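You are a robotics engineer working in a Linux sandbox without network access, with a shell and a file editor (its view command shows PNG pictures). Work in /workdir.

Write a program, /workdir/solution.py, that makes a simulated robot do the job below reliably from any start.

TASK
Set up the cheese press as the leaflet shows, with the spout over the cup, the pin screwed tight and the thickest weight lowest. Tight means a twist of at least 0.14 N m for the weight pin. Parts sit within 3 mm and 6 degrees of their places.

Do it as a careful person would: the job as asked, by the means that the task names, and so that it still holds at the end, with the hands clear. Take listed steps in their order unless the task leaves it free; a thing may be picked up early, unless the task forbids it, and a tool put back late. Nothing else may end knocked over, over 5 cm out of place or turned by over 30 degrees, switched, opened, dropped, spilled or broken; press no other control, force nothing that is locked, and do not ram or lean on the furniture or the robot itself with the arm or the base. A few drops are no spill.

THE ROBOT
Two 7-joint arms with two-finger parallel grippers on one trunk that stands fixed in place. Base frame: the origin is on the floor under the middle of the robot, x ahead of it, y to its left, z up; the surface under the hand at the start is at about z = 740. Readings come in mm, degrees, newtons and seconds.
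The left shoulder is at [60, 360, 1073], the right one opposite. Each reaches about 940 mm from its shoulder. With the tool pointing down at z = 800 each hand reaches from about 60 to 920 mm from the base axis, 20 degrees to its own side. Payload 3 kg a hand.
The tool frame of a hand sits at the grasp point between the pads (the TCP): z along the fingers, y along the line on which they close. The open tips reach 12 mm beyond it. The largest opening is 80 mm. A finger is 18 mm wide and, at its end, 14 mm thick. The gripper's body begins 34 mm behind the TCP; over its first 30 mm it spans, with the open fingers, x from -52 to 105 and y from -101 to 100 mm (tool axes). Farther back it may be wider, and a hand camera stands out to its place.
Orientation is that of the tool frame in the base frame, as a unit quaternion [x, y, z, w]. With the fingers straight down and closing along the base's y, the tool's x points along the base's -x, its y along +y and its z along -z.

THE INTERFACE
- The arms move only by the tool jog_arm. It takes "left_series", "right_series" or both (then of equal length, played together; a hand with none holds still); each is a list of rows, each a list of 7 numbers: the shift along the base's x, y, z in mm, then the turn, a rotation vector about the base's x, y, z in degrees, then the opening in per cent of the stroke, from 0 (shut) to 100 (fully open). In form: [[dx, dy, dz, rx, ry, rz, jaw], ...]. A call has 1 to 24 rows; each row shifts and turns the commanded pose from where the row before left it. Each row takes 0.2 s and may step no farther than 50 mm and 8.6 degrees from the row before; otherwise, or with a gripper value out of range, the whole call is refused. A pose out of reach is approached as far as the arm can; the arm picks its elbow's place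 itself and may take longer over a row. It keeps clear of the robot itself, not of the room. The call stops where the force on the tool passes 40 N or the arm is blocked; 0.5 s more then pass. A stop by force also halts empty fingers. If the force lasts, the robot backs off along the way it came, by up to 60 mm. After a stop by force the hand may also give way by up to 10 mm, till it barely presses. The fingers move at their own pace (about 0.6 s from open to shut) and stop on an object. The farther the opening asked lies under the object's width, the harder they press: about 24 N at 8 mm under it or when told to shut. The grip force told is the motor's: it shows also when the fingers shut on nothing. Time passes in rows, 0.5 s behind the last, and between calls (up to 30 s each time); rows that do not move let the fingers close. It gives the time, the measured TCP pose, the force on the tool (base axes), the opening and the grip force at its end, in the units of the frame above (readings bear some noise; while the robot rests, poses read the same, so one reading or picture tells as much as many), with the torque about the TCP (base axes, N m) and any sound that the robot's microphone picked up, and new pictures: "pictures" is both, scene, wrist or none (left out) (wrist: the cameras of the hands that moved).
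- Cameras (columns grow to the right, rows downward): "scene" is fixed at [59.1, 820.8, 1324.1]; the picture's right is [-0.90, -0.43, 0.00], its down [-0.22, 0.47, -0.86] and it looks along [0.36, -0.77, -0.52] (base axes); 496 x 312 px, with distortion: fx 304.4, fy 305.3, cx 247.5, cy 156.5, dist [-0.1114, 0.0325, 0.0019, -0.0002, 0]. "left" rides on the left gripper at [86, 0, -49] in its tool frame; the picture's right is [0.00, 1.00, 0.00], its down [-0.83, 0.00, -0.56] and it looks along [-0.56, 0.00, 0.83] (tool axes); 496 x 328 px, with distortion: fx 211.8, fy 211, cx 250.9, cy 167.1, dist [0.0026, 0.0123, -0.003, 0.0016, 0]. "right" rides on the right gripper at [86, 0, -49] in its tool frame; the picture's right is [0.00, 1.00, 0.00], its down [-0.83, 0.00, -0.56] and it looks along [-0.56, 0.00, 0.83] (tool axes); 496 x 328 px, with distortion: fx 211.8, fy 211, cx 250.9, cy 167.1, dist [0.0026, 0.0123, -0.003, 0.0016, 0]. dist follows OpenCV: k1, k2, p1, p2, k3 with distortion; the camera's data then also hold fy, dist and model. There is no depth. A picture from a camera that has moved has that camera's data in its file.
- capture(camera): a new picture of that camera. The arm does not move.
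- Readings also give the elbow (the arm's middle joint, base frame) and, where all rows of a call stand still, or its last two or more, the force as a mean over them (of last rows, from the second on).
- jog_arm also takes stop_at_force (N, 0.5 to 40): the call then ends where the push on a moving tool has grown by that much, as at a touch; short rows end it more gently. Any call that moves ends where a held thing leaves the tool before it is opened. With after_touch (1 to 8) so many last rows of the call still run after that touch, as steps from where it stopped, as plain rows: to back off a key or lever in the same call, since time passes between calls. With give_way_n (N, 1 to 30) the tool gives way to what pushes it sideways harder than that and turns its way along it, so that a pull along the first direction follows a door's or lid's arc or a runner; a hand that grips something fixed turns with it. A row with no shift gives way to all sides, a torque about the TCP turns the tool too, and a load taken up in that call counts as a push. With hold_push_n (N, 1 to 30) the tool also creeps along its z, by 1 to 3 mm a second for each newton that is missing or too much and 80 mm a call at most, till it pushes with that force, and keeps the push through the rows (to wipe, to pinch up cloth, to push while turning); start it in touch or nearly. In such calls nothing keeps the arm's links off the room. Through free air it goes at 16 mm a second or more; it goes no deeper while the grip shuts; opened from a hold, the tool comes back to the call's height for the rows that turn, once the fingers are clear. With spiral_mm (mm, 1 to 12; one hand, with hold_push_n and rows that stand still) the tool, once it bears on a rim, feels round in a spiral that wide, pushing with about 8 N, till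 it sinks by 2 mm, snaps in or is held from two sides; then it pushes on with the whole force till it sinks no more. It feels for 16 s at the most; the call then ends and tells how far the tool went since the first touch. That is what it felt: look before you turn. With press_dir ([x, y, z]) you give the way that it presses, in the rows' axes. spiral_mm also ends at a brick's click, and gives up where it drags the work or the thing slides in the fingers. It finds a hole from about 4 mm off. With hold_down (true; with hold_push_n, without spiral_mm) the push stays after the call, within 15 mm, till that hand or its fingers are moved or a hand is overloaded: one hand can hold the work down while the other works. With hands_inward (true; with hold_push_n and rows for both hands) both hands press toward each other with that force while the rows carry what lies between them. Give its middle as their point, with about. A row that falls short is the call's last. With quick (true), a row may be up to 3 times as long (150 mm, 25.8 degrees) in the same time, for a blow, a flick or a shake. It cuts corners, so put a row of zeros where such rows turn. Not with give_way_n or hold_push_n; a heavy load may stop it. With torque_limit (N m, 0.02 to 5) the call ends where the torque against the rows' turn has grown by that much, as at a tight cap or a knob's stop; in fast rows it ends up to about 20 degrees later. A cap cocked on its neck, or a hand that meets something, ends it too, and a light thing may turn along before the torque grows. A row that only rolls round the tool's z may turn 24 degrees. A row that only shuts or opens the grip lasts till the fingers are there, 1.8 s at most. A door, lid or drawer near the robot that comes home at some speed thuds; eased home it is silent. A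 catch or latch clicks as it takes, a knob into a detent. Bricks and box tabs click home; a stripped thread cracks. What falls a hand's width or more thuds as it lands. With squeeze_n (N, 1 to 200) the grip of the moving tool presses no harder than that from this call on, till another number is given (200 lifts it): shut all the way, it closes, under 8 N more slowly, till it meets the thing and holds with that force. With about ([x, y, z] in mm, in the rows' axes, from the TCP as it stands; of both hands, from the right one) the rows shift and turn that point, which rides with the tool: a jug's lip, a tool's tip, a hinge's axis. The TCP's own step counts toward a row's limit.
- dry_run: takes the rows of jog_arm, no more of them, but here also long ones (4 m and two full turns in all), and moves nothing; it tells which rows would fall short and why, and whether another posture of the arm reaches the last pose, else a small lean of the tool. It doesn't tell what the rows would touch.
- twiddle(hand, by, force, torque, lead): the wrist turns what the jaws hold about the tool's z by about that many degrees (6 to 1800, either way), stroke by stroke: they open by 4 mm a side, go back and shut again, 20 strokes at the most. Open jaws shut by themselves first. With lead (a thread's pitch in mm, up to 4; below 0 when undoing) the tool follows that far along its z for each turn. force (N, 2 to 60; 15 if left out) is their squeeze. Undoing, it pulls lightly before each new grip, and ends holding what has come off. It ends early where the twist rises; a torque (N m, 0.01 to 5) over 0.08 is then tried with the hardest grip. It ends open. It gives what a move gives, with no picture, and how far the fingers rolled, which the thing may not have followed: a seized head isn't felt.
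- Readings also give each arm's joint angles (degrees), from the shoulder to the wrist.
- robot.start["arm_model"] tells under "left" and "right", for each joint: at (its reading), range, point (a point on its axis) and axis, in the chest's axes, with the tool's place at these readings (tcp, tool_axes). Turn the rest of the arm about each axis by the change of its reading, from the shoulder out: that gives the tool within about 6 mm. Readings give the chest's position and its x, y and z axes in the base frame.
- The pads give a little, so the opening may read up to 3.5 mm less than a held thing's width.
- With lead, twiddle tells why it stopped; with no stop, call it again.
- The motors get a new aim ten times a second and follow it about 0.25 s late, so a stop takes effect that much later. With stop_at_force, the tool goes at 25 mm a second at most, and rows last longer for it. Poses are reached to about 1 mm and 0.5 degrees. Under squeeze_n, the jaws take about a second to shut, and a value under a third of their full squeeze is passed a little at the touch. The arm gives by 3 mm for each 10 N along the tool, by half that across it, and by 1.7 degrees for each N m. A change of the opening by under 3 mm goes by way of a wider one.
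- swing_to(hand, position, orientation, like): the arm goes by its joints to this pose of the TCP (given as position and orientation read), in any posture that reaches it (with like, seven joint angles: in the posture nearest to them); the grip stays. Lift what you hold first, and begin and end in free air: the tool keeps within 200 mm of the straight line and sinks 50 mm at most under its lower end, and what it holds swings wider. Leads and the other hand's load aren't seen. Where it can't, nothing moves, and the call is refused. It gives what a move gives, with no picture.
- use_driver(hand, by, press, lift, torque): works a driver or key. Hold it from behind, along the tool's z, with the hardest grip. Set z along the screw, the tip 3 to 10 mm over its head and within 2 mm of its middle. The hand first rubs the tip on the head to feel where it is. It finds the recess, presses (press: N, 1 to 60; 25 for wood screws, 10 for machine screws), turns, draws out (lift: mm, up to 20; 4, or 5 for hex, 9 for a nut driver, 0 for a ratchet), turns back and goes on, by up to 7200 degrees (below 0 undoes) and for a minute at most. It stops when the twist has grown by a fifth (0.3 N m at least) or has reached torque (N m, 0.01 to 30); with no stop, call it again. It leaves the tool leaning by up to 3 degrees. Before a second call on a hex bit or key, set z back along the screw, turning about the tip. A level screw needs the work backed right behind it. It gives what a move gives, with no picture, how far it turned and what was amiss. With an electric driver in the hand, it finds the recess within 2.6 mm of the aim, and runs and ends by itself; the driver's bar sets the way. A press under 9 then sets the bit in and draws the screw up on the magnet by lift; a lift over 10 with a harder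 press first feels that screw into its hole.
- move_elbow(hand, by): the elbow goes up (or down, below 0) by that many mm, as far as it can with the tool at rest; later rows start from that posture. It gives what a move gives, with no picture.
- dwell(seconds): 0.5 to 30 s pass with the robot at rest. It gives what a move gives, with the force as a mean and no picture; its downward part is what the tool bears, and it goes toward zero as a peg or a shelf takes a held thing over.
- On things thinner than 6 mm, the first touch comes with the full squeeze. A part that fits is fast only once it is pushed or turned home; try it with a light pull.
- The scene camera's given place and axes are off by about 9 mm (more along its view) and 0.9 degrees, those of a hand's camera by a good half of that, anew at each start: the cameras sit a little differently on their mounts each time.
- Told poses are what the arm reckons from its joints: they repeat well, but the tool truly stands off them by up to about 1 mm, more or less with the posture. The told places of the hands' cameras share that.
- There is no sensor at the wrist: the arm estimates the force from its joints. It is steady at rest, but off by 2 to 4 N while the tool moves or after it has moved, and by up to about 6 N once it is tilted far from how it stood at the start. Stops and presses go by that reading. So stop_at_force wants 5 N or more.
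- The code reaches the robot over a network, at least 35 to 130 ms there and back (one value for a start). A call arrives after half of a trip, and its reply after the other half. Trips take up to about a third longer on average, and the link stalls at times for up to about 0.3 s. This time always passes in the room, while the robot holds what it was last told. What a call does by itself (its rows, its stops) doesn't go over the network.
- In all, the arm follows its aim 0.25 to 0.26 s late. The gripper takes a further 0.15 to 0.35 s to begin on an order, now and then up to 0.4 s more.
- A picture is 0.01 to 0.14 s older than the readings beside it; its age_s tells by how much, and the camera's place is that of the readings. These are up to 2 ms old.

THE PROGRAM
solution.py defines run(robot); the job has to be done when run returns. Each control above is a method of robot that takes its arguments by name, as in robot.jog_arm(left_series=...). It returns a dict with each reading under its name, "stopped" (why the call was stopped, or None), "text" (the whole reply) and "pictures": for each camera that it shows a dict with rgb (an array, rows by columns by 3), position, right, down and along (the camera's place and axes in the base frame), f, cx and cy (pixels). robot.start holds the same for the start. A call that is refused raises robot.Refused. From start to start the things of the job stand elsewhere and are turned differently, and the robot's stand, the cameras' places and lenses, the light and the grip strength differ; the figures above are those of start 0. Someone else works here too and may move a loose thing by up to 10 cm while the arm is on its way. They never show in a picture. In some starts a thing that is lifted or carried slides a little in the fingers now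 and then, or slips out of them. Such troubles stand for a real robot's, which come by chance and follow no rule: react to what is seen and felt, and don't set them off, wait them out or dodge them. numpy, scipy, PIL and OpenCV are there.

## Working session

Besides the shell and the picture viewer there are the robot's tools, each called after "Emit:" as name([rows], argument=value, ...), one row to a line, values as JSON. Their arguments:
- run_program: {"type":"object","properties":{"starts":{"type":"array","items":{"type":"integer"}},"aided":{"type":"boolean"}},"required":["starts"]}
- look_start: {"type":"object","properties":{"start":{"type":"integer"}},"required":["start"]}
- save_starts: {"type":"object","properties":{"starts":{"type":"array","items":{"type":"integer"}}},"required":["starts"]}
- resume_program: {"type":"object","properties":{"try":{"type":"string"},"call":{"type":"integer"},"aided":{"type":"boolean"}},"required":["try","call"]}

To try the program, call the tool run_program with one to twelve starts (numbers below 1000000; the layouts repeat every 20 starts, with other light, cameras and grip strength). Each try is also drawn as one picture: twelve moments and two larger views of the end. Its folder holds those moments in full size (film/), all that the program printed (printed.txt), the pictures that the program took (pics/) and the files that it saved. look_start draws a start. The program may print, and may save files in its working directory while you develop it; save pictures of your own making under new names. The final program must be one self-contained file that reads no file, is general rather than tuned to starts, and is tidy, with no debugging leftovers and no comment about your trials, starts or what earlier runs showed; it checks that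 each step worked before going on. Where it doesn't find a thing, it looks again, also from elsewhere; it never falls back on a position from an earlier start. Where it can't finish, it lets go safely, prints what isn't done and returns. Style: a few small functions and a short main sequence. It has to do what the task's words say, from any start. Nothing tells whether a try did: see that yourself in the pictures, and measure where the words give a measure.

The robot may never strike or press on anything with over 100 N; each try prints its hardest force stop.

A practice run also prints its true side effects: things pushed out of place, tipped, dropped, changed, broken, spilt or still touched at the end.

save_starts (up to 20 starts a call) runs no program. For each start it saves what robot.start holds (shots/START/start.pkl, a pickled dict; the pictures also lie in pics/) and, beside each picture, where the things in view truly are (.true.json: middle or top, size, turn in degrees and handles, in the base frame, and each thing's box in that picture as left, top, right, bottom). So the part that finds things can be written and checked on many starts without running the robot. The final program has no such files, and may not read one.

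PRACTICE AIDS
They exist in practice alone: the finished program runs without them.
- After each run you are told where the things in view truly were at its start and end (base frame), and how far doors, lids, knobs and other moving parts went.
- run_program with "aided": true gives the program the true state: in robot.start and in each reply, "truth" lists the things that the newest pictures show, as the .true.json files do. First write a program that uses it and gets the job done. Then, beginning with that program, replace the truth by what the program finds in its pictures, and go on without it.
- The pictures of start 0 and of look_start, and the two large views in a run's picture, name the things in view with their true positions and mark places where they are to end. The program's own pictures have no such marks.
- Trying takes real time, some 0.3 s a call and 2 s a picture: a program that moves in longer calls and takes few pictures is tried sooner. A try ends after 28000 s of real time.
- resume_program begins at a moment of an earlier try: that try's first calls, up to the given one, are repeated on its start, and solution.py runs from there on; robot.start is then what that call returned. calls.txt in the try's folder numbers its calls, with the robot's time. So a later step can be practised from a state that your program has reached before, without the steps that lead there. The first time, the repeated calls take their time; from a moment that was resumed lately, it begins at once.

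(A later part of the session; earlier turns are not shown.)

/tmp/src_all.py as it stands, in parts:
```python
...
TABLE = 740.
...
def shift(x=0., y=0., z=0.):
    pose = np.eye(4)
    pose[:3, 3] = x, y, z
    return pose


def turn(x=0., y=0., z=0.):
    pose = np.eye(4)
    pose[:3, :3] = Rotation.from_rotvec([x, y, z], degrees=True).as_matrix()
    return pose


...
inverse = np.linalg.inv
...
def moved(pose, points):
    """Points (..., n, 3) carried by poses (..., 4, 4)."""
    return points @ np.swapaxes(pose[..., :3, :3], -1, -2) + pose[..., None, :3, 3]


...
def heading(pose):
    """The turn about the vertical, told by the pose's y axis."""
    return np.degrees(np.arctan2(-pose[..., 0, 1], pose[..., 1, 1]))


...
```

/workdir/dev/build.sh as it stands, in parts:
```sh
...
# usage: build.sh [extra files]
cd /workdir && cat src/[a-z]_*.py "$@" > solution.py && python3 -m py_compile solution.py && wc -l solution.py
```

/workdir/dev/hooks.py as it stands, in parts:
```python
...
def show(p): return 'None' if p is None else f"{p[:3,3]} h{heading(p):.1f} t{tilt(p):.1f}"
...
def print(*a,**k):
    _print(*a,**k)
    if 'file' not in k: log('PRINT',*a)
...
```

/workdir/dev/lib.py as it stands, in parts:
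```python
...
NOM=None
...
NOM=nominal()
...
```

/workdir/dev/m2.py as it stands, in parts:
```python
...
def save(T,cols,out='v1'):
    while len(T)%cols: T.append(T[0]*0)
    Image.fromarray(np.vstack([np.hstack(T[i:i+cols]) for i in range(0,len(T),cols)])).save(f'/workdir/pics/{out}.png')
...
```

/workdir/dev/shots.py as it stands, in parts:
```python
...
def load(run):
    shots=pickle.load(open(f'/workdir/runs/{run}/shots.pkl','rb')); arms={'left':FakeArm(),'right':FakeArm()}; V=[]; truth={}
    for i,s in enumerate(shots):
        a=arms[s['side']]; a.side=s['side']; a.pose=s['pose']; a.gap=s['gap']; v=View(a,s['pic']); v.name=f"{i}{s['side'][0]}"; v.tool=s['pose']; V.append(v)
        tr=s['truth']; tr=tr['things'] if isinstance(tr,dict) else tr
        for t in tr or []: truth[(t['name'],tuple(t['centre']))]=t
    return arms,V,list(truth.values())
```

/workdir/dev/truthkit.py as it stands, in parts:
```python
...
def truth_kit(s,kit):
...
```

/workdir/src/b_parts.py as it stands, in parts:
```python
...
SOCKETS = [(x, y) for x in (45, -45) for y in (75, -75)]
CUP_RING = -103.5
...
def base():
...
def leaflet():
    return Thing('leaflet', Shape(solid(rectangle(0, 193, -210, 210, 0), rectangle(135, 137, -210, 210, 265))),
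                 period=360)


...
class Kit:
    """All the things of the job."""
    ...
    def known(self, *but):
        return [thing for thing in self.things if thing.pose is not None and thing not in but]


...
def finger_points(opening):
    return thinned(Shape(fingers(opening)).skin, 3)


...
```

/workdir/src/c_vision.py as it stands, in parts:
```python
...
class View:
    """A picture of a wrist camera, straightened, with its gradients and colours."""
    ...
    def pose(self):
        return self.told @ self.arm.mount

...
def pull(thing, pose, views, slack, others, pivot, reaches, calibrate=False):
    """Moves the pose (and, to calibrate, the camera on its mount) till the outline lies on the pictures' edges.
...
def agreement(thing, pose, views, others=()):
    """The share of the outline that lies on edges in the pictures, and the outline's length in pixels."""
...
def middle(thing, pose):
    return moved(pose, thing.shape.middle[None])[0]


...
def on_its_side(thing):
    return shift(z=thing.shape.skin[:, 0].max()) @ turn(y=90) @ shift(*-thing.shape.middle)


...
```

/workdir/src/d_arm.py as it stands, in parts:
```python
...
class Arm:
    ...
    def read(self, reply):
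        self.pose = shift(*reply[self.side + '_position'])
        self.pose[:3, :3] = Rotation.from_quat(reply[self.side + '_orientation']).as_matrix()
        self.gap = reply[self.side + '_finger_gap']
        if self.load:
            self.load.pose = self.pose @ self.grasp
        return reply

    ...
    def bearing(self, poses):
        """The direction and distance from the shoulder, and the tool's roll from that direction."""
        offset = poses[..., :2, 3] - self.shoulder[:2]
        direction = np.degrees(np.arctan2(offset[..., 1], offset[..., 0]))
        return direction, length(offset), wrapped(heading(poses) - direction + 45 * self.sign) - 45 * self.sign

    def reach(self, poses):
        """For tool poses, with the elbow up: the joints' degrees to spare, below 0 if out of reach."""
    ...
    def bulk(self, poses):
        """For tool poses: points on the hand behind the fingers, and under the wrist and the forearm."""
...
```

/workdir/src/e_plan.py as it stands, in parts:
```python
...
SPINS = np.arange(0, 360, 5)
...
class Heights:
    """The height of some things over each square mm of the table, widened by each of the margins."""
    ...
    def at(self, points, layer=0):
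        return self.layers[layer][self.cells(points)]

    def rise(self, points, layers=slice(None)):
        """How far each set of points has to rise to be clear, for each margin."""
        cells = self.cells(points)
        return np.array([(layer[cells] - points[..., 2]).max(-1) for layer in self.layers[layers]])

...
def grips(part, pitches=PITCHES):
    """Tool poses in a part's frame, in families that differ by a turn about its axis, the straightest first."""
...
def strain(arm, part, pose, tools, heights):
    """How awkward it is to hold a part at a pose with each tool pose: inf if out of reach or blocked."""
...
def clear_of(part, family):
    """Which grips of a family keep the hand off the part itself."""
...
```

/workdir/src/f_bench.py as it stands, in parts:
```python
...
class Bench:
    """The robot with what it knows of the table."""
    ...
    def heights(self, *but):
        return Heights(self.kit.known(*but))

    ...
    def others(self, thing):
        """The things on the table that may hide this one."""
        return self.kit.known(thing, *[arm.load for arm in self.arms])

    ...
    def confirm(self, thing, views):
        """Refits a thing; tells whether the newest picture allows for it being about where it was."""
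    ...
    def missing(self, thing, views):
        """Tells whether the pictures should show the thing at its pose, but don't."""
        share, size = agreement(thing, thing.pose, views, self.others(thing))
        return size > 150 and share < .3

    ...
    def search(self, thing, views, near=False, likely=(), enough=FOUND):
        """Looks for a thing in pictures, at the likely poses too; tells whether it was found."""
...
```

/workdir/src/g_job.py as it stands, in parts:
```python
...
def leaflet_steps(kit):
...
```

```bash
cd /workdir && cat dev/lib.py dev/shots.py dev/truthkit.py | cut -c1-260; python3 - <<'E'
from PIL import Image
import json
ns=['066','078','080','087','089','092','094','097','151']
im=Image.new('RGB',(496*3,328*3))
for i,n in enumerate(ns):
    im.paste(Image.open(f'runs/026_start112/pics/{n}_right.png'),(496*(i%3),328*(i//3)))
im.save('/tmp/a.png')
E
```

```text
import pickle,types,time,glob,json,sys,os
src=''.join(open(f).read() for f in sorted(glob.glob('/workdir/src/[a-z]_*.py')) if os.path.basename(f)[0]<=os.environ.get('UPTO','z'))
exec(compile(src,'/tmp/src_all.py','exec')); open('/tmp/src_all.py','w').write(src)
from PIL import Image
np.set_printoptions(precision=2,suppress=True,linewidth=200)
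NOM=None
def nominal():
    s=pickle.load(open('/workdir/shots/0/start.pkl','rb')); p=s['pictures']['right']
    T=shift(*s['right_position']); T[:3,:3]=Rotation.from_quat(s['right_orientation']).as_matrix()
    C=shift(*p['position']); C[:3,:3]=np.transpose([p['right'],p['down'],p['along']]); return inverse(T)@C
NOM=nominal()
class FakeArm:
    def __init__(s,c=np.zeros(6)): s.mount=nudge(c); s.gap=80
def oldview(f,arm,gap=80):
    r=pickle.load(open(f,'rb')); p=list(r['pictures'].values())[0]
    C=shift(*p['position']); C[:3,:3]=np.transpose([p['right'],p['down'],p['along']])
    arm.pose=C@inverse(NOM); arm.gap=gap; v=View(arm,p); v.name=os.path.basename(f); v.truth=r.get('truth'); return v
def overlay(v,items,others=(),sc=2,mask=True,crop=None):
    im=cv2.resize(np.clip(v.image,0,255).astype('u1'),None,fx=sc,fy=sc,interpolation=cv2.INTER_CUBIC)
    if mask:
        m=cv2.resize(v.open,None,fx=sc,fy=sc,interpolation=cv2.INTER_NEAREST); cs,_=cv2.findContours(m,cv2.RETR_LIST,cv2.CHAIN_APPROX_NONE); cv2.drawContours(im,cs,-1,(255,0,255),1)
    U=[]
    for t,pose in items:
        m,s=v.outline(t,pose,[o for o in others if o is not t])
        if not len(m): continue
        ok=v.edges_near(m,s,pose,1)[3]; u=v.project(m,pose); U.append(u)
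        for a,k in zip(u,ok):
            x,y=((a+.5)*sc-.5).round().astype(int); im[y:y+2,x:x+2]=(0,255,0) if k else (255,0,0)
    if crop:
        c=(np.vstack(U).mean(0)*sc).astype(int) if U else np.array([100,100]); im=np.pad(im,((crop,crop),(crop,crop),(0,0)))[c[1]+crop//2:c[1]+crop//2+crop,c[0]+crop//2:c[0]+crop//2+crop]
    im=np.ascontiguousarray(im[::-1,::-1]); cv2.putText(im,getattr(v,'name',''),(3,12),0,.45,(255,255,0)); return im
def sheet(T,cols,name='v'):
    T=list(T)
    while len(T)%cols: T.append(T[0]*0)
    Image.fromarray(np.vstack([np.hstack(T[i:i+cols]) for i in range(0,len(T),cols)])).save(f'/workdir/pics/{name}.png')
def show(p): return f"{p[:3,3]} h{heading(p):.1f} t{tilt(p):.1f}"
exec(open('/workdir/dev/lib.py').read()); exec(open('/workdir/dev/truthkit.py').read())
def load(run):
    shots=pickle.load(open(f'/workdir/runs/{run}/shots.pkl','rb')); arms={'left':FakeArm(),'right':FakeArm()}; V=[]; truth={}
    for i,s in enumerate(shots):
        a=arms[s['side']]; a.side=s['side']; a.pose=s['pose']; a.gap=s['gap']; v=View(a,s['pic']); v.name=f"{i}{s['side'][0]}"; v.tool=s['pose']; V.append(v)
        tr=s['truth']; tr=tr['things'] if isinstance(tr,dict) else tr
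        for t in tr or []: truth[(t['name'],tuple(t['centre']))]=t
    return arms,V,list(truth.values())
NAMES={'base':'press base','tray':'drip tray','mould':'filled cheese mould','follower':'mould follower','pusher':'pusher block','plate':'press plate','pin':'weight pin','cup':'whey cup','post':'guide post','thick weight':'thick weight','medium weight':'medium 
def true_pose(thing,t):
    p=shift(*t['centre'])@turn(z=t['yaw']+90)
    if t['tilt']>45: p=p@turn(z=-90)@turn(x=90)
    m=thing.shape.middle.copy()
    if thing.name=='board': return shift(*t['centre'][:2],740)@turn(z=t['yaw']+90)
    return p@shift(*-m)
def layout(s):
    th={}
    for c in ['scene','left','right']:
        for t in json.load(open(f'/workdir/shots/{s}/pics/000_{c}.true.json'))['things']: th[(t['name'],tuple(t['centre']))]=t
    return list(th.values())
def truth_kit(s,kit):
    th=layout(s)
    for t in kit.things: t.pose=None
    for t in kit.things:
        c=[x for x in th if x['name']==NAMES.get(t.name)]
        if c: t.pose=true_pose(t,c[0]); th.remove(c[0])
    for h,p in zip(kit.holders,kit.posts): h.pose=p.pose.copy()
    return kit
```

View /tmp/a.png

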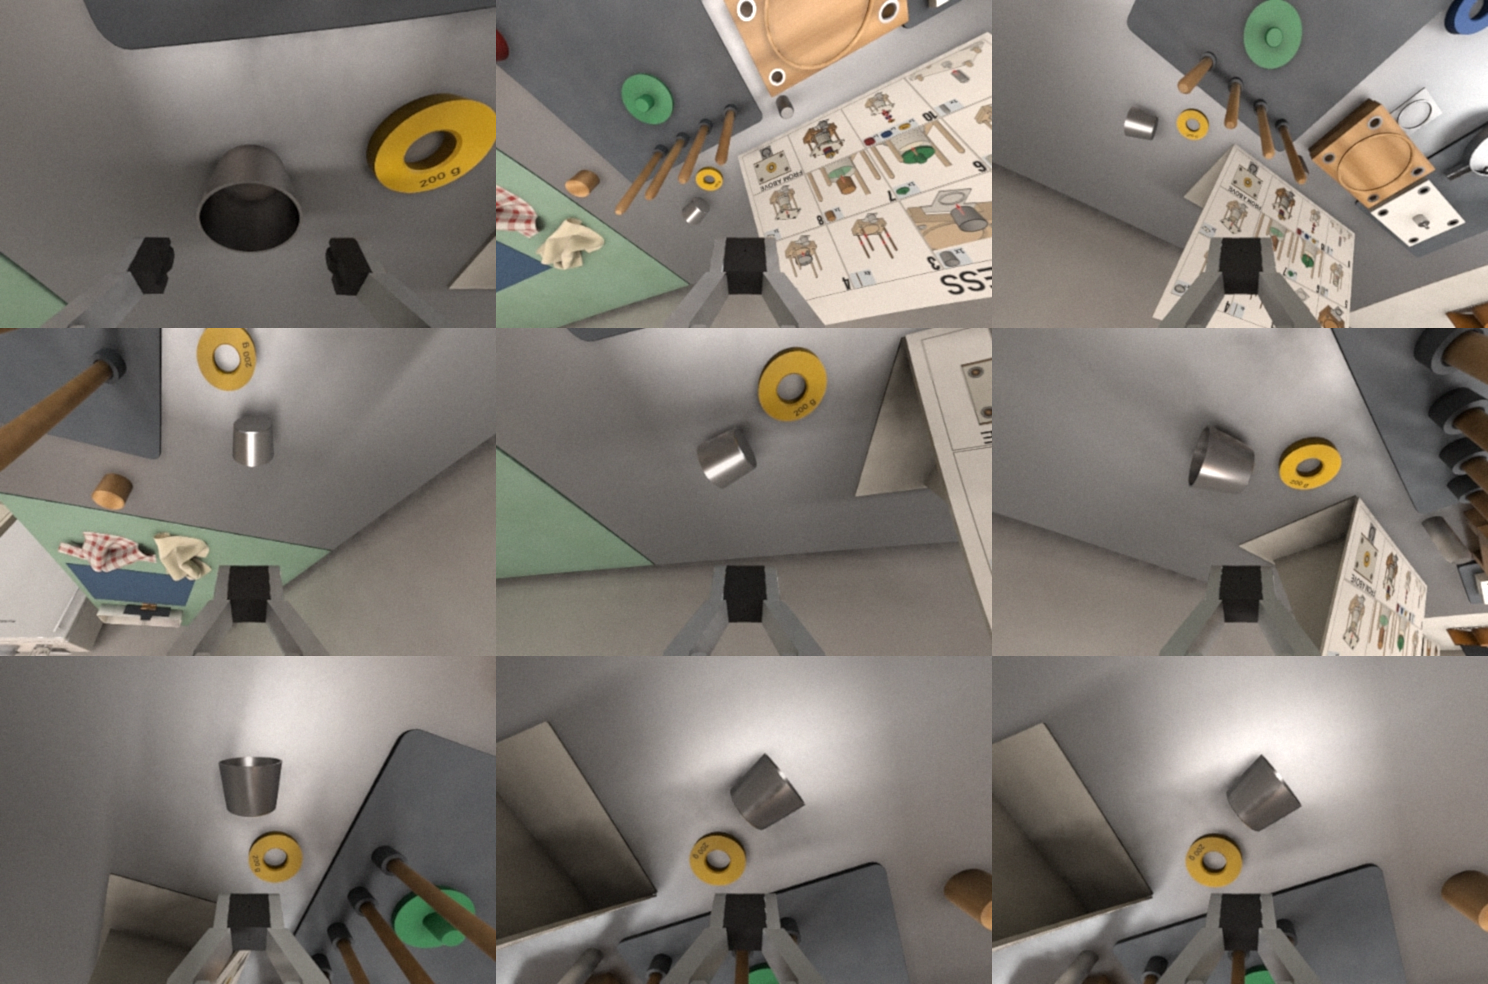

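Emit:
save_starts(starts=[112,117,119])

```text
shots/112: start.pkl, pics/000_scene.true.json, pics/000_right.true.json, pics/000_left.true.json
shots/117: start.pkl, pics/000_scene.true.json, pics/000_right.true.json, pics/000_left.true.json
shots/119: start.pkl, pics/000_scene.true.json, pics/000_right.true.json, pics/000_left.true.json
```

```bash
cd /workdir && cat > dev/cleanrun.py <<'E'
exec(open('/workdir/dev/shots.py').read())
def clean_view(run,n,arm,gap=0):
    f=glob.glob(f'/workdir/runs/{run}/pics/{n:03d}_*.png')[0]; p=json.load(open(f[:-3]+'json')); p['rgb']=np.array(Image.open(f).convert('RGB'))
    C=shift(*p['position']); C[:3,:3]=Rotation.from_matrix(np.transpose([p['right'],p['down'],p['along']])).as_matrix()
    arm.pose=C@inverse(NOM); arm.gap=gap; v=View(arm,p); v.name=os.path.basename(f); return v
def bench_for(s):
    st=pickle.load(open(f'/workdir/shots/{s}/start.pkl','rb')); B=Bench(types.SimpleNamespace(start=st)); truth_kit(s,B.kit)
    for t in B.kit.things: t.sure=t.pose is not None
    return B
def recalibrate(B,run,side,ns):
    arm=B.arms[side=='left']; vs=[clean_view(run,n,arm,80) for n in ns]; base=B.kit.base; start=shift(*base.pose[:2,3],TABLE)@turn(z=heading(base.pose))
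    p=pull(base,start,vs,[10,10,1,.05,.05,5],(),start,(12,12,8,6,4,3,2,1.5,1.5),True); print('cal',arm.mount[:3,3],[round(agreement(base,p,[v])[0],2) for v in vs]); return arm
E
cat > dev/t30.py <<'E'
exec(open('/workdir/dev/cleanrun.py').read())
run='026_start112'; B=bench_for(112); kit=B.kit
print([ (t.name) for t in kit.things if t.pose is None])
arm=recalibrate(B,run,'right',[30,32,35,37,40])
kit.boards[1].pose=shift(592,-322,740); kit.boards[1].sure=True
if kit.leaflet.pose is None: kit.leaflet.pose=shift(835,-15,740)
cup=kit.cup; cup.origins=[cup.pose]
vs=[clean_view(run,n,arm) for n in (78,80,83)]
print(B.search(cup,vs,True,[cup.pose]),show(cup.pose))
vs=[clean_view(run,n,arm) for n in (87,89,92,94,97)]
print(B.confirm(cup,vs),show(cup.pose),cup.pose[:3,2],middle(cup,cup.pose)); print('leaflet',show(kit.leaflet.pose))
B.search(kit.leaflet,[clean_view(run,n,arm,80) for n in (20,22,25,27,30,32,35,37,40)]); print('leaflet',show(kit.leaflet.pose))
pickle.dump([(t.pose,t.sure) for t in kit.things],open('/tmp/k112.pkl','wb'))
H=B.heights(cup)
for pitch,fam in grips(cup):
    tools=cup.pose@fam; c=strain(arm,cup,cup.pose,tools,H)
    ok=(tools[:,2,2]<-.3); sp=arm.reach(tools)
    print(pitch,'down',ok.sum(),'reach',(ok&(sp>0)).sum(),'finite',np.isfinite(c).sum(),'%.1f'%c.min())
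    if abs(pitch)>60:
        i=np.argsort(tools[:,2,2])[:7]; body=H.rise(arm.bulk(tools[i]))[0]; jaws=H.rise(moved(tools[i],finger_points(72)))[0]
        print('  ',SPINS[i],'spare',sp[i],'body',body,'jaws',jaws,'roll',arm.bearing(tools[i])[2])
E
OMP_NUM_THREADS=1 python3 dev/t30.py
```

```text
['leaflet', 'board', 'rest']
cal [1.81 0.79 0.4 ] [np.float64(0.84), np.float64(0.77), np.float64(0.76), np.float64(0.89), np.float64(0.84)]
True [ 868.68 -375.2   761.65] h110.1 t84.1
True [ 868.71 -375.17  761.97] h109.9 t84.7 [ 0.34 -0.94  0.09] [ 875.79 -394.85  763.9 ]
leaflet [835. -15. 740.] h-0.0 t0.0
leaflet [805.23 -30.81 740.05] h0.2 t0.0
0 down 0 reach 0 finite 0 inf
10 down 0 reach 0 finite 0 inf
-10 down 0 reach 0 finite 0 inf
20 down 21 reach 0 finite 0 inf
-20 down 21 reach 0 finite 0 inf
30 down 25 reach 0 finite 0 inf
-30 down 25 reach 0 finite 0 inf
42 down 28 reach 0 finite 0 inf
-42 down 28 reach 0 finite 0 inf
65 down 29 reach 10 finite 0 inf
   [180 175 185 170 190 165 195] spare [-1. -1. -1. -1. -1. -1. -1.] body [-31.13 -42.37 -18.69 -33.52  -3.93 -24.63  10.13] jaws [-10.09  -7.19  -5.83  -3.02  -1.71   0.97   2.22] roll [-66.86 -67.32 -66.4  -67.79 -65.93 -68.27 -65.44]
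-65 down 29 reach 7 finite 0 inf
   [  0 355   5 350  10 345  15] spare [-1. -1. -1. -1. -1. -1. -1.] body [-31.13 -33.85 -18.69 -32.81  -3.93 -24.63  10.13] jaws [-10.09  -7.19  -5.83  -3.02  -1.71   0.97   2.22] roll [113.14 112.68 113.6  112.21 114.07 111.73 114.56]
90 down 29 reach 9 finite 0 inf
   [180 175 185 170 190 165 195] spare [-1.   -1.    1.15 -1.   15.32 -1.   21.13] body [-16.29 -26.36  -1.22 -38.41  15.32 -31.07  29.79] jaws [-11.53  -8.62  -7.25  -4.43  -3.11  -0.39   0.88] roll [-66.94 -67.4  -66.48 -67.87 -66.01 -68.35 -65.52]
-90 down 29 reach 9 finite 0 inf
   [  0 355   5 350  10 345  15] spare [-1.   -1.    1.24 -1.   15.36 -1.   21.14] body [-16.29 -26.36  -1.22 -38.41  15.32 -30.91  29.79] jaws [-11.53  -8.62  -7.25  -4.43  -3.11  -0.39   0.88] roll [113.06 112.6  113.52 112.13 113.99 111.65 114.48]
```

```bash
cd /workdir && ls runs/026_start117/pics | grep png | tr '\n' ' '; cat > dev/t31.py <<'E'
exec(open('/workdir/dev/cleanrun.py').read())
run='026_start117'; B=bench_for(117); kit=B.kit
print([ (t.name) for t in kit.things if t.pose is None])
ns=sorted(int(os.path.basename(f)[:3]) for f in glob.glob(f'/workdir/runs/{run}/pics/*_left.png'))
arm=recalibrate(B,run,'left',ns[5:10])
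for p,(x,y) in zip(kit.posts,SOCKETS): p.pose=kit.base.pose@shift(x,y,28)
kit.cup.pose=kit.base.pose@shift(CUP_RING,0,3.5)
for b in kit.boards: print(b.pose is not None and show(b.pose))
kit.boards[1].pose=shift(440,258,740)@turn(z=8)
t=kit.tray; print('was',show(t.pose)); p0=t.pose
def scan(vs):
    o=B.others(t); print('   turns',[(s,round(float(agreement(t,t.pose@turn(z=s),vs,o)[0]),2)) for s in range(0,360,30)])
for ns in ((218,),(221,),(225,227,229)):
    t.pose=p0; vs=[clean_view(run,n,arm,12) for n in ns]
    print(ns,'missing',B.missing(t,vs),B.search(t,vs,True,[t.pose]),show(t.pose)); scan(vs)
for ns in ((245,),(245,248),(248,251)):
    vs=[clean_view(run,n,arm,12) for n in ns]
    print(ns,B.confirm(t,vs),show(t.pose)); scan(vs)
E
OMP_NUM_THREADS=1 python3 dev/t31.py
```

```text
000_left.png 000_right.png 000_scene.png 007_left.png 010_left.png 012_left.png 015_left.png 020_right.png 022_right.png 025_right.png 027_right.png 030_right.png 032_right.png 035_right.png 037_right.png 040_right.png 048_left.png 051_left.png 053_left.png 056_left.png 058_left.png 065_right.png 071_right.png 074_right.png 084_right.png 088_right.png 096_right.png 100_right.png 103_right.png 111_right.png 115_right.png 124_right.png 126_right.png 130_right.png 137_right.png 141_right.png 149_right.png 152_right.png 155_right.png 163_right.png 166_right.png 175_right.png 177_right.png 180_right.png 188_right.png 191_right.png 200_right.png 205_left.png 208_left.png 210_left.png 213_left.png 218_left.png 221_left.png 225_left.png 227_left.png 229_left.png 235_right.png 239_right.png 245_left.png 248_left.png 251_left.png 258_left.png 261_left.png 267_left.png 270_left.png 277_left.png 280_left.png 286_left.png 290_left.png 296_left.png 299_left.png ['leaflet', 'board', 'rest']
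cal [5.11 4.16 3.7 ] [np.float64(0.88), np.float64(0.88), np.float64(0.9), np.float64(0.93), np.float64(0.89)]
[ 442. -372.  740.] h-0.0 t0.0
False
was [346.61 174.26 748.5 ] h-12.0 t0.0
(218,) missing False True [347.39 173.57 749.7 ] h-11.8 t0.0
   turns [(0, 0.78), (30, 0.67), (60, 0.66), (90, 0.72), (120, 0.64), (150, 0.61), (180, 0.64), (210, 0.56), (240, 0.63), (270, 0.68), (300, 0.61), (330, 0.64)]
(221,) missing True False [346.61 174.26 748.5 ] h-12.0 t0.0
   turns [(0, 0.08), (30, 0.08), (60, 0.09), (90, 0.08), (120, 0.08), (150, 0.08), (180, 0.14), (210, 0.09), (240, 0.07), (270, 0.09), (300, 0.09), (330, 0.09)]
(225, 227, 229) missing True True [416.8  219.98 750.39] h-10.0 t3.1
   turns [(0, 0.8), (30, 0.66), (60, 0.67), (90, 0.7), (120, 0.68), (150, 0.7), (180, 0.79), (210, 0.75), (240, 0.67), (270, 0.7), (300, 0.66), (330, 0.65)]
(245,) True [416.46 220.03 750.39] h-11.1 t0.1
   turns [(0, 0.83), (30, 0.61), (60, 0.6), (90, 0.65), (120, 0.6), (150, 0.67), (180, 0.8), (210, 0.76), (240, 0.69), (270, 0.75), (300, 0.69), (330, 0.66)]
(245, 248) True [416.5  220.09 750.3 ] h-11.0 t0.1
   turns [(0, 0.81), (30, 0.62), (60, 0.59), (90, 0.66), (120, 0.59), (150, 0.67), (180, 0.81), (210, 0.75), (240, 0.7), (270, 0.79), (300, 0.69), (330, 0.65)]
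(248, 251) True [416.53 220.14 749.89] h-11.0 t0.1
   turns [(0, 0.77), (30, 0.57), (60, 0.55), (90, 0.63), (120, 0.62), (150, 0.68), (180, 0.78), (210, 0.71), (240, 0.67), (270, 0.79), (300, 0.68), (330, 0.64)]
```

```bash
cd /workdir && cat dev/drops.py; cat dev/t_plan.py; python3 - <<'E'
import glob,re
for f in sorted(glob.glob('/workdir/runs/0*/log.txt')):
    if 'dev/drops' in f: continue
    sol=open(f.replace('log.txt','solution.py')).read() if glob.glob(f.replace('log.txt','solution.py')) else ''
    forced='DROPS' in sol
    L=open(f).read().split('\n')
    for i,l in enumerate(L):
        if 'slipped' in l and 'PRINT' in l:
            name=l.split('PRINT ')[1].split(':')[0]
            prev=[x for x in L[:i] if 'confirm '+name in x][-1:]
            nxt=[x for x in L[i:] if 'search '+name in x and 'True' in x][:1]
            g=lambda x:re.search(r'\[([^\]]*)\] h(\S+) t(\S+)',x[0]).groups() if x else None
            print(f.split('/')[3],'forced' if forced else 'natural',name,g(prev),'->',g(nxt))
E
```

```text
# ---- dev: lets parts fall soon after they are lifted, to practise the recovery
import zlib
class Drop: todo=None; rng=None
DROPS=['cup','tray','mould','follower','pusher','plate','pin','thick weight','medium weight','thin weight']; LAST='thin weight'; SHARE=.5
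_take=Arm.take
def _dropping(arm,part):
    _take(arm,part)
    if Drop.todo is None:
        Drop.rng=np.random.default_rng(zlib.crc32(repr(arm.robot.start['left_position']).encode())); Drop.todo=[d for d in DROPS if Drop.rng.random()<SHARE]
    n=getattr(part,'dropped',0)
    if part.name in Drop.todo and not n and tilt(part.pose)<10:
        Drop.todo.remove(part.name); part.dropped=1; h=Drop.rng.uniform(0,60)
        arm.follow(raised(arm.pose,h)); log('DROP',part.name,'at',part.pose[:3,3])
        arm.opening=min(80,arm.gap+8); d=Drop.rng.normal(0,2,2); arm.follow(shift(*d,50)@arm.pose,pace=8); arm.set_opening(0); arm.expect_free(None)
Arm.take=_dropping
_steps=leaflet_steps
def leaflet_steps(kit):
    s=_steps(kit); return s[:max(i for i,x in enumerate(s) if x.part.name==LAST)+1]
exec(open('/workdir/dev/lib.py').read()); exec(open('/workdir/dev/truthkit.py').read())
KIT=Kit(); J=float(sys.argv[1]); Kit=lambda:KIT
def persist(B,step):
    while True:
        now,arm,g=plan(B,step); c=best_grip([arm],step.part,step.part.pose,now.goal(),B.heights(step.part))[0]
        out.append(('' if now.support in B.press else 'SPARE:')+f"{step.part.name[:5]} {c:.1f}{arm.side[0]}/{tilt(g@DOWN):.0f}")
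        step.part.pose=now.support.pose@now.seat
        if now is step: break
for s in map(int,sys.argv[2:]):
    rng=np.random.default_rng(s)
    B=Bench(types.SimpleNamespace(start=pickle.load(open(f'/workdir/shots/{s%20}/start.pkl','rb')))); kit=KIT
    truth_kit(s%20,kit); P0=kit.base.pose
    for t in kit.things: t.sure=t.pose is not None
    if kit.leaflet.pose is None: kit.leaflet.pose=shift(moved(P0,kit.base.shape.middle[None])[0,0]+200,P0[1,3],740)@turn(z=5)
    steps=leaflet_steps(kit); t0=time.time(); out=[]
    for n,step in enumerate(steps,1):
        part=step.part
        if part.pose is None: out.append(part.name+' unseen'); part.pose=step.goal(); B.press.append(part); continue
        try:
            for later in steps[n:]: make_room(B,step,later.part)
            if J and part.name!='post':
                H=B.heights(part)
                for _ in range(50):
                    a=rng.uniform(0,7); P=shift(J*np.cos(a),J*np.sin(a))@part.pose
                    if Heights(kit.known(part,*kit.boards)).at(moved(P,part.shape.sparse),3).max()<=740: P[2,3]=max(P[2,3],H.at(moved(P,part.shape.sparse)).max()); part.pose=P; break
            persist(B,step)
        except Trouble as e: out.append(f'NONE {part.name} {part.pose[:2,3].round()}'); part.pose=step.goal()
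        B.press.append(part)
        if part is kit.pin: part.pose=P0@shift(z=192)
    print(s,' '.join(out),round(time.time()-t0),flush=True)
013_start18 natural thick weight (' 405.7 -400.4  748.2', '-0.0', '0.0') -> (' 404.1 -399.2  747.9', '0.0', '0.0')
015_start12 natural follower (' 629.9 -315.2  748.4', '-0.0', '0.0') -> (' 630.3 -317.   748.3', '0.0', '0.0')
015_start25 natural cup (' 613.2 -508.1  747.8', '-0.0', '0.1') -> (' 611.9 -255.8  746. ', '0.0', '0.0')
015_start27 natural mould ('452.6 486.1 747.5', '0.0', '9.4') -> ('456.4 586.8 735.1', '-0.0', '0.0')
016_start40 forced cup (' 419.2 -605.6  740.2', '-0.0', '0.2') -> (' 436.  -558.   738.2', '-0.0', '0.0')
016_start40 forced post (' 594.4 -230.1  748. ', '-0.0', '0.1') -> (' 599.9 -124.8  740. ', '0.0', '0.2')
016_start40 forced post (' 591.4 -285.2  748. ', '-0.0', '0.1') -> (' 612.8 -353.2  755. ', '123.7', '90.1')
016_start42 forced cup (' 798.7 -236.7  740.2', '0.0', '0.2') -> ('695.9 -72.1 747.6', '0.0', '0.0')
016_start42 forced post ('665.5 -92.9 748. ', '-0.0', '0.1') -> ('674.5 -26.8 740. ', '-0.0', '0.1')
016_start42 forced post (' 665.8 -147.8  748. ', '-0.0', '0.2') -> ('731.6 -59.7 747.1', '91.8', '90.0')
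016_start43 forced cup (' 462.  -290.6  747.6', '-0.1', '15.2') -> (' 553.8 -165.   748.5', '0.0', '0.0')
016_start43 forced cup (' 554.1 -164.   749.5', '0.0', '0.2') -> ('599.1  28.1 740.6', '0.0', '0.0')
016_start43 forced post (' 766.7 -366.7  748. ', '0.0', '0.2') -> (' 797.8 -247.8  748.1', '0.0', '0.2')
016_start43 forced post (' 765.7 -200.7  748. ', '-0.0', '0.2') -> ('778.5 -33.2 798.4', '89.3', '90.1')
016_start44 forced cup (' 881.4 -427.5  739.9', '0.0', '0.0') -> ('712.6 -69.6 749.6', '0.0', '0.0')
016_start44 forced post (' 767.2 -102.   748. ', '0.0', '0.1') -> ('750.2 -35.3 746.8', '87.1', '89.9')
016_start44 forced post (' 767.2 -266.9  748. ', '-0.0', '0.0') -> ('754.9 167.7 746.3', '92.1', '89.6')
016_start45 forced cup (' 612.4 -508.8  747. ', '-0.0', '0.1') -> (' 563.4 -133.2  714.2', '0.0', '0.0')
016_start45 forced post (' 705.2 -460.7  748. ', '0.0', '0.2') -> (' 840.7 -306.1  746.8', '92.6', '89.9')
016_start45 forced post (' 705.1 -296.1  748. ', '-0.0', '0.0') -> (' 695.6 -166.1  746.8', '105.0', '90.0')
016_start47 forced cup (' 559.7 -453.3  740.1', '-0.0', '0.1') -> ('476.8  13.1 719.5', '-0.0', '0.0')
016_start47 forced post (' 606.4 -306.1  748. ', '0.0', '0.1') -> (' 669.6 -222.7  747.8', '66.7', '90.5')
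016_start47 forced post (' 607.1 -140.8  748. ', '-0.0', '0.0') -> ('741.9 -54.8 746.5', '66.6', '89.7')
016_start49 forced cup (' 624.6 -609.6  739.2', '-0.0', '0.2') -> (' 518.8 -397.1  748.5', '0.0', '0.0')
016_start49 forced post (' 615.1 -252.9  748. ', '-0.0', '0.1') -> (' 622.2 -198.2  740. ', '0.0', '0.2')
016_start49 forced post (' 615.2 -307.9  748. ', '0.0', '0.1') -> (' 611.2 -224.6  748. ', '-0.0', '0.1')
016_start49 forced tray ('386.9 139.7 749.5', '69.5', '0.0') -> ('437.   87.6 749.8', '52.2', '4.5')
016_start49 forced mould ('417.2 363.2 748.4', '0.0', '0.1') -> ('521.8 279.5 750.9', '-0.1', '8.9')
016_start49 forced follower (' 685.4 -430.   744.4', '0.0', '6.7') -> (' 681.9 -323.3  745.3', '0.1', '7.5')
016_start49 forced pusher (' 365.7 -261.6  747.8', '0.0', '0.1') -> (' 438.1 -208.8  750.1', '-0.0', '0.0')
016_start49 forced plate ('575.1 153.3 757.1', '178.1', '0.1') -> ('578.9 123.6 756.9', '179.5', '0.0')
016_start49 forced pin (' 574.7 -445.9  747.9', '-0.0', '0.0') -> (' 594.2 -238.1  749.4', '0.0', '0.0')
016_start49 forced thin weight (' 484.3 -573.8  739.7', '-0.0', '0.1') -> (' 570.  -387.1  751.7', '0.0', '0.0')
016_start53 forced cup (' 585.4 -553.5  744.8', '-0.0', '10.7') -> ('498.4 -83.3 713.2', '-0.0', '4.3')
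016_start53 forced post (' 666.8 -251.8  748. ', '-0.0', '0.1') -> (' 662.2 -163.2  796.3', '90.1', '90.0')
016_start53 forced post (' 667.2 -416.9  748. ', '0.0', '0.1') -> (' 546.5 -158.2  765.6', '113.5', '90.2')
016_start54 forced cup (' 338.9 -257.2  748.4', '-0.0', '0.1') -> (' 419.3 -266.   735.2', '0.2', '7.0')
016_start54 forced post (' 617. -251.  748.', '-0.0', '0.1') -> ('618.2   3.9 796.9', '86.1', '90.1')
016_start54 forced post (' 617.1 -416.   748. ', '0.0', '0.0') -> (' 420.7 -126.9  747.3', '109.5', '90.2')
016_start56 forced cup (' 694.  -555.6  740. ', '-0.0', '0.2') -> (' 712.1 -345.3  747.7', '0.0', '0.0')
016_start56 forced post (' 766.6 -256.4  748. ', '-0.0', '0.2') -> (' 779.2 -113.6  746.7', '57.0', '89.9')
016_start56 forced post (' 767.1 -201.1  748. ', '0.0', '0.1') -> (' 760.7 -141.2  800.7', '89.6', '89.9')
017_start33 natural post (' 667.7 -415.5  748. ', '0.0', '0.1') -> (' 656.4 -581.3  753.9', '83.9', '89.4')
017_start36 natural mould ('578.6 351.  749.4', '-0.0', '0.3') -> ('577.7 351.  750.8', '-0.0', '0.1')
018_start60 forced post (' 592.6 -230.7  748. ', '-0.0', '0.2') -> (' 592.3 -230.1  748. ', '0.0', '0.1')
018_start60 forced post (' 590.2 -285.7  748. ', '-0.0', '0.1') -> (' 589.7 -285.5  748. ', '0.0', '0.1')
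018_start60 forced post (' 587.8 -340.9  748. ', '-0.0', '0.1') -> (' 588.7 -340.8  748. ', '-0.0', '0.1')
018_start61 forced post (' 666.4 -197.2  748. ', '0.0', '0.1') -> (' 666.8 -196.5  748. ', '-0.0', '0.1')
018_start61 forced post (' 665.  -252.6  748. ', '0.0', '0.0') -> (' 625.8 -100.3  795.6', '94.1', '90.1')
018_start61 forced post (' 662.9 -362.5  748. ', '0.0', '0.1') -> (' 663.9 -361.5  748. ', '0.0', '0.1')
018_start61 forced post (' 663.1 -360.1  748. ', '0.0', '0.1') -> (' 664.  -361.4  748. ', '-0.0', '0.1')
018_start62 forced post (' 663.5 -148.8  748. ', '0.0', '0.0') -> (' 665.3 -148.2  747.9', '0.0', '0.2')
018_start62 forced post (' 663.2 -203.7  748. ', '0.0', '0.1') -> (' 665.  -202.5  747.9', '0.0', '0.2')
018_start62 forced post (' 663.1 -258.1  748. ', '-0.0', '0.2') -> (' 664.7 -258.   747.9', '0.0', '0.1')
018_start64 forced post (' 767.2 -101.3  748. ', '0.0', '0.1') -> (' 767.2 -102.6  748. ', '0.0', '0.1')
018_start64 forced post (' 767.1 -267.1  748. ', '-0.0', '0.1') -> (' 766.5 -266.7  748. ', '0.0', '0.1')
018_start64 forced post (' 767.1 -211.6  748. ', '-0.0', '0.1') -> (' 766.9 -211.8  748. ', '0.0', '0.1')
018_start65 forced post (' 706.4 -293.9  748. ', '-0.0', '0.1') -> (' 706.3 -294.6  748. ', '-0.0', '0.0')
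018_start65 forced post (' 706.3 -459.6  748. ', '0.0', '0.1') -> (' 706.5 -459.4  748. ', '0.0', '0.1')
018_start65 forced post (' 706.  -404.5  748. ', '-0.0', '0.1') -> (' 706.4 -404.4  748. ', '-0.0', '0.1')
019_start61 forced cup (' 441.5 -443.2  747.4', '0.0', '0.1') -> (' 441.4 -444.2  743. ', '0.0', '0.0')
019_start61 forced tray ('467.4 164.  750.6', '-3.2', '0.1') -> ('479.4 158.8 748.8', '-4.0', '4.0')
019_start61 forced mould ('524.  410.4 748.4', '-0.0', '0.2') -> ('524.5 406.5 747.4', '0.0', '0.0')
019_start61 forced follower (' 557.7 -209.2  746.7', '0.0', '0.0') -> (' 557.5 -210.3  748. ', '-0.0', '0.0')
019_start61 forced plate ('648.3 206.  757.4', '177.9', '0.2') -> ('647.8 205.2 757.9', '177.9', '0.0')
019_start63 forced tray ('505.5 168.8 749.5', '-137.6', '0.1') -> ('502.8 166.3 747.4', '-136.5', '3.9')
019_start63 forced plate ('728.9 202.  756.9', '175.7', '0.1') -> ('728.3 201.2 756.8', '175.7', '0.0')
019_start66 forced tray ('420.6 108.4 749.6', '83.1', '0.0') -> ('422.6 108.6 748.1', '83.8', '4.5')
019_start66 forced plate ('597.  144.2 757.3', '5.9', '0.1') -> ('597.8 142.8 757.9', '5.7', '0.0')
019_start66 forced pin (' 704.6 -425.1  740.1', '-0.0', '0.0') -> (' 704.4 -425.9  738.4', '-0.0', '0.0')
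019_start66 forced medium weight (' 433.8 -400.6  748.5', '-0.0', '0.1') -> (' 432.4 -399.4  747.6', '-0.0', '0.0')
019_start68 forced cup (' 827.8 -495.1  739.9', '-0.0', '0.1') -> (' 822.3 -490.6  739.2', '-0.0', '0.0')
019_start68 forced tray ('522.3 281.6 749.6', '146.9', '0.2') -> ('523.7 282.5 746.1', '147.7', '5.9')
019_start68 forced follower (' 882.6 -320.5  739.5', '-0.0', '0.0') -> (' 882.7 -320.3  739.5', '0.0', '0.0')
019_start70 forced cup (' 595.9 -451.2  747.2', '0.0', '0.1') -> (' 594.6 -451.3  739.8', '0.1', '0.0')
019_start70 forced post (' 616.5 -366.   748. ', '-0.0', '0.2') -> (' 547.3 -274.6  747.9', '-0.0', '0.1')
019_start70 forced follower (' 691.7 -372.5  744. ', '0.1', '7.0') -> (' 687.7 -371.6  741.9', '-0.0', '8.2')
019_start70 forced pin (' 704.7 -488.7  740.8', '-0.0', '0.0') -> (' 716.3 -492.8  751.9', '156.3', '90.1')
019_start70 forced thick weight (' 323.6 -442.2  748.1', '0.0', '0.0') -> (' 323.8 -439.4  746.5', '0.0', '0.0')
019_start70 forced medium weight (' 368.5 -235.7  748.4', '0.0', '0.1') -> (' 368.7 -234.7  746.8', '0.0', '0.0')
019_start70 forced thin weight (' 429.3 -359.6  748.9', '0.0', '0.0') -> (' 429.2 -357.3  748. ', '0.0', '0.0')
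019_start73 forced tray ('437.6 141.3 749.7', '138.3', '0.1') -> ('437.8 143.8 747.7', '139.9', '4.5')
019_start73 forced pusher (' 497.4 -567.4  739.8', '-0.0', '0.0') -> (' 497.  -567.6  741.2', '0.0', '0.0')
019_start73 forced pin (' 499.4 -349.3  748.3', '0.0', '0.0') -> (' 499.5 -348.6  747.8', '0.0', '0.0')
019_start76 forced cup (' 692.2 -556.9  739.6', '-0.0', '0.1') -> (' 694.7 -557.8  737.2', '0.0', '0.0')
019_start76 forced mould ('578.2 351.7 748.1', '-0.0', '0.1') -> ('578.4 351.8 747.8', '-0.0', '0.0')
019_start76 forced follower (' 891.  -349.9  738.6', '-0.0', '0.1') -> (' 889.3 -344.1  739.7', '0.0', '0.0')
019_start76 forced pusher (' 657.7 -281.6  747.6', '-0.0', '0.1') -> (' 658.6 -280.5  748.1', '-0.0', '0.0')
019_start76 forced plate ('784.9 280.1 755.4', '91.0', '9.6') -> ('793.8 276.  754.6', '92.2', '9.0')
019_start76 forced pin (' 722.3 -163.9  747.4', '0.0', '0.0') -> (' 722.8 -162.   748. ', '0.0', '0.0')
019_start76 forced medium weight (' 507.9 -212.9  748.1', '0.0', '0.1') -> (' 508.  -212.8  748.5', '-0.0', '0.0')
019_start76 forced thin weight (' 582.4 -307.8  748.7', '0.0', '0.1') -> (' 583.4 -308.2  750.6', '0.0', '0.0')
019_start79 forced mould ('472.5 398.3 748.5', '0.0', '0.1') -> ('471.7 394.5 748.3', '0.0', '0.0')
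019_start79 forced follower (' 606.7 -166.7  748.8', '-0.0', '0.0') -> (' 605.2 -164.3  750.2', '0.0', '0.0')
019_start79 forced pusher (' 569.2 -486.6  740.8', '-0.0', '0.0') -> (' 568.3 -472.6  743.9', '-0.0', '0.0')
019_start79 forced plate ('693.9 424.3 753.3', '83.8', '4.7') -> ('693.8 424.1 753.8', '83.8', '4.9')
019_start79 forced plate ('693.1 424.8 753.3', '83.8', '4.7') -> ('692.9 426.  753.7', '83.3', '4.7')
019_start79 forced medium weight (' 576.4 -265.5  749.2', '-0.0', '0.1') -> (' 577.7 -265.8  749.7', '-0.0', '0.0')
019_start79 forced thin weight (' 425.3 -291.6  749.6', '-0.0', '0.1') -> (' 426.1 -290.7  750. ', '0.0', '0.0')
020_start85 natural cup (' 612.8 -508.   747.9', '-0.0', '0.1') -> (' 613.  -506.6  742.1', '0.0', '0.0')
025_start109 natural cup (' 501.4 -396.9  770.4', '90.4', '84.3') -> (' 531.1 -366.5  747.8', '0.0', '0.0')
```

```bash
cd /workdir && cat > dev/t32.py <<'E'
exec(open('/workdir/dev/cleanrun.py').read())
KIT=Kit(); Kit=lambda:KIT
def taking(B,part,H,pitches):
    best=np.inf
    for pitch,fam in grips(part,pitches):
        arm=B.arms[int(part.pose[1,3]>0)]
        c=strain(arm,part,part.pose,part.pose@fam,H)
        if np.isfinite(c).any(): c[~clear_of(part,fam)]=np.inf
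        best=min(best,c.min())
    return best
name=sys.argv[1]; tot=np.zeros(5)
for s in range(20):
    B=bench_for(s); kit=KIT; part=getattr(kit,name); rng=np.random.default_rng(s); P0=kit.base.pose
    if kit.leaflet.pose is None: kit.leaflet.pose=shift(moved(P0,kit.base.shape.middle[None])[0,0]+200,P0[1,3],740)@turn(z=5)
    if part.pose is None: continue
    if name!='cup':
        for st in leaflet_steps(kit):
            if st.part is part: break
            st.part.pose=st.support.pose@st.seat
    o=part.pose.copy(); H=B.heights(part); Hn=Heights(kit.known(part,*kit.boards)); H0=Heights(kit.known(part,*kit.posts)); out=[]
    for k in range(5):
        while True:
            a=rng.uniform(0,7); r=rng.uniform(10,140); P=shift(o[0,3]+r*np.cos(a),o[1,3]+r*np.sin(a),740)@turn(z=rng.uniform(0,360))@on_its_side(part)
            pts=moved(P,part.shape.sparse)
            if Hn.at(pts).max()<=740: P[2,3]+=H.at(pts).max()-740; break
        part.pose=P; a=taking(B,part,H,(42,-42,65,-65,90,-90)); b=c=d=a
        if a==np.inf:
            b=taking(B,part,H,(52,-52,78,-78,102,-102,115,-115)); c=taking(B,part,H0,(42,-42,65,-65,90,-90)); d=taking(B,part,Heights([]),(42,-42,65,-65,90,-90))
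            out.append(f"{P[:2,3].round()} more {b:.0f} noposts {c:.0f} free {d:.0f}")
        tot+=[1,*np.isinf([a,b,c,d])]
    print(s,o[:2,3].round(),out,flush=True)
print(name,tot)
E
(OMP_NUM_THREADS=1 python3 dev/t32.py cup > /tmp/cup.txt 2>&1 &  OMP_NUM_THREADS=1 python3 dev/t32.py pin > /tmp/pin.txt 2>&1; wait); cat /tmp/cup.txt /tmp/pin.txt
```

```text
0 [ 466. -531.] []
1 [ 441. -442.] []
2 [ 799. -237.] ['[ 721. -236.] more inf noposts 2 free 0']
3 [ 458. -291.] []
4 [ 809. -440.] ['[ 861. -413.] more 6 noposts inf free inf', '[ 674. -359.] more inf noposts inf free 0']
5 [ 613. -508.] []
6 [ 564. -387.] ['[ 573. -421.] more inf noposts 2 free 1', '[ 563. -357.] more inf noposts 2 free 0', '[ 691. -360.] more inf noposts 1 free 0', '[ 570. -419.] more inf noposts 2 free 1']
7 [ 560. -454.] []
8 [ 828. -496.] []
9 [ 626. -609.] []
10 [ 596. -452.] ['[ 518. -517.] more inf noposts inf free 0']
11 [ 790. -367.] ['[ 800. -352.] more inf noposts inf free 0', '[ 794. -348.] more inf noposts inf free 0']
12 [ 840. -429.] []
13 [ 585. -557.] []
14 [ 339. -257.] ['[ 337. -373.] more inf noposts inf free inf', '[ 315. -256.] more inf noposts inf free inf']
15 [ 495. -596.] []
16 [ 694. -556.] []
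17 [ 423. -607.] []
18 [ 767. -472.] ['[ 872. -457.] more inf noposts inf free inf']
19 [ 541. -415.] ['[ 690. -406.] more inf noposts inf free 0']
cup [100.  14.  13.   9.   4.]
0 [ 399. -420.] []
1 [ 703. -550.] []
2 [ 617. -218.] []
3 [ 910. -439.] ['[ 934. -388.] more inf noposts inf free inf', '[ 883. -417.] more inf noposts inf free inf', '[ 981. -392.] more inf noposts inf free inf']
4 [ 693. -435.] ['[ 737. -407.] more inf noposts inf free 0']
5 [ 821. -545.] ['[ 942. -612.] more inf noposts inf free inf', '[ 890. -512.] more inf noposts inf free inf']
6 [ 706. -425.] ['[ 681. -478.] more inf noposts inf free 0']
7 [ 476. -477.] []
8 [ 626. -511.] []
9 [ 576. -446.] []
10 [ 706. -489.] []
11 [ 710. -332.] ['[ 713. -314.] more inf noposts inf free 0', '[ 706. -310.] more inf noposts inf free 0']
12 [ 751. -116.] ['[765. -92.] more inf noposts inf free 1', '[ 727. -123.] more inf noposts inf free 0', '[ 789. -111.] more inf noposts inf free 0', '[ 808. -101.] more inf noposts inf free 0', '[753. -60.] more inf noposts inf free 1']
13 [ 499. -350.] []
14 [ 534. -617.] []
15 [ 334. -623.] []
16 [ 723. -162.] ['[ 654. -227.] more inf noposts inf free 0', '[ 815. -189.] more inf noposts inf free inf', '[ 787. -132.] more inf noposts inf free 1', '[827. -83.] more inf noposts inf free 1', '[ 819. -182.] more inf noposts inf free inf']
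17 [ 260. -510.] ['[ 316. -511.] more 5 noposts inf free inf', '[ 250. -509.] more inf noposts inf free inf', '[ 278. -533.] more inf noposts inf free 11']
18 [ 553. -375.] []
19 [ 638. -383.] []
pin [100.  22.  21.  22.   9.]
```

```bash
cd /workdir && python3 - <<'E'
from PIL import Image
import glob,os,json
fs=sorted(glob.glob('runs/026_start119/pics/*.png'))
print(len(fs))
for f in fs:
    n=int(os.path.basename(f)[:3])
    if 190<n<560:
        d=json.load(open(f[:-3]+'json')); print(os.path.basename(f)[:5],[round(x) for x in d['position']],end=' | ')
E
```

```text
171
198_r [519, 45, 1046] | 201_r [516, 46, 1000] | 210_r [517, 44, 1045] | 213_r [515, 45, 1000] | 222_r [517, 46, 1046] | 225_r [519, 47, 1004] | 234_r [517, 48, 1043] | 236_r [634, -231, 1035] | 239_r [633, -230, 989] | 247_r [512, -94, 1049] | 250_r [512, -93, 1004] | 259_r [511, -94, 1045] | 263_l [629, 333, 910] | 268_l [629, 334, 837] | 271_l [454, 201, 1140] | 273_l [470, 328, 1140] | 275_l [596, 358, 1140] | 278_l [664, 360, 982] | 282_l [669, 356, 881] | 285_l [669, 358, 836] | 293_l [707, 101, 1010] | 297_l [705, 104, 900] | 300_l [703, 107, 856] | 307_l [701, 108, 915] | 311_l [703, 108, 956] | 315_l [702, 107, 879] | 322_l [710, 102, 997] | 326_l [707, 102, 898] | 330_l [707, 103, 854] | 337_l [706, 102, 914] | 340_l [416, 319, 950] | 343_l [415, 320, 906] | 351_l [614, 121, 1079] | 355_l [615, 121, 977] | 358_l [614, 122, 932] | 367_l [613, 121, 988] | 371_r [542, -223, 929] | 375_r [541, -222, 856] | 383_r [631, -62, 1032] | 387_r [632, -61, 958] | 395_r [630, -61, 995] | 398_r [484, -481, 908] | 402_r [484, -481, 856] | 411_r [504, -397, 1140] | 413_r [462, -520, 1138] | 415_r [561, -601, 1140] | 419_r [617, -537, 952] | 421_r [571, -561, 942] | 423_r [568, -613, 939] | 425_r [612, -640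, 939] | 427_r [653, -623, 939] | 431_r [614, -596, 963] | 434_r [615, -597, 907] | 442_r [412, 238, 949] | 446_r [411, 238, 834] | 449_r [411, 238, 790] | 457_r [411, 238, 849] | 462_l [472, 196, 975] | 464_l [451, 244, 948] | 466_l [480, 284, 942] | 468_l [531, 282, 940] | 470_l [553, 241, 940] | 474_l [516, 239, 1013] | 477_l [596, 244, 904] | 481_l [516, 239, 1012] | 484_l [596, 244, 904] | 488_l [473, 196, 940] | 490_l [452, 241, 940] | 492_l [482, 284, 941] | 494_l [533, 280, 940] | 496_l [556, 241, 940] | 500_l [518, 238, 1011] | 504_l [517, 239, 947] | 507_l [517, 238, 903] | 514_l [477, 516, 854] | 517_l [478, 518, 818] | 520_l [477, 518, 772] | 527_l [476, 517, 836] | 530_l [425, 411, 911] | 533_l [424, 413, 865] | 541_l [627, 112, 1039] | 545_l [628, 112, 973] | 553_l [628, 112, 1012] | 556_l [578, 115, 1140] | 558_l [630, 374, 938] | 
```

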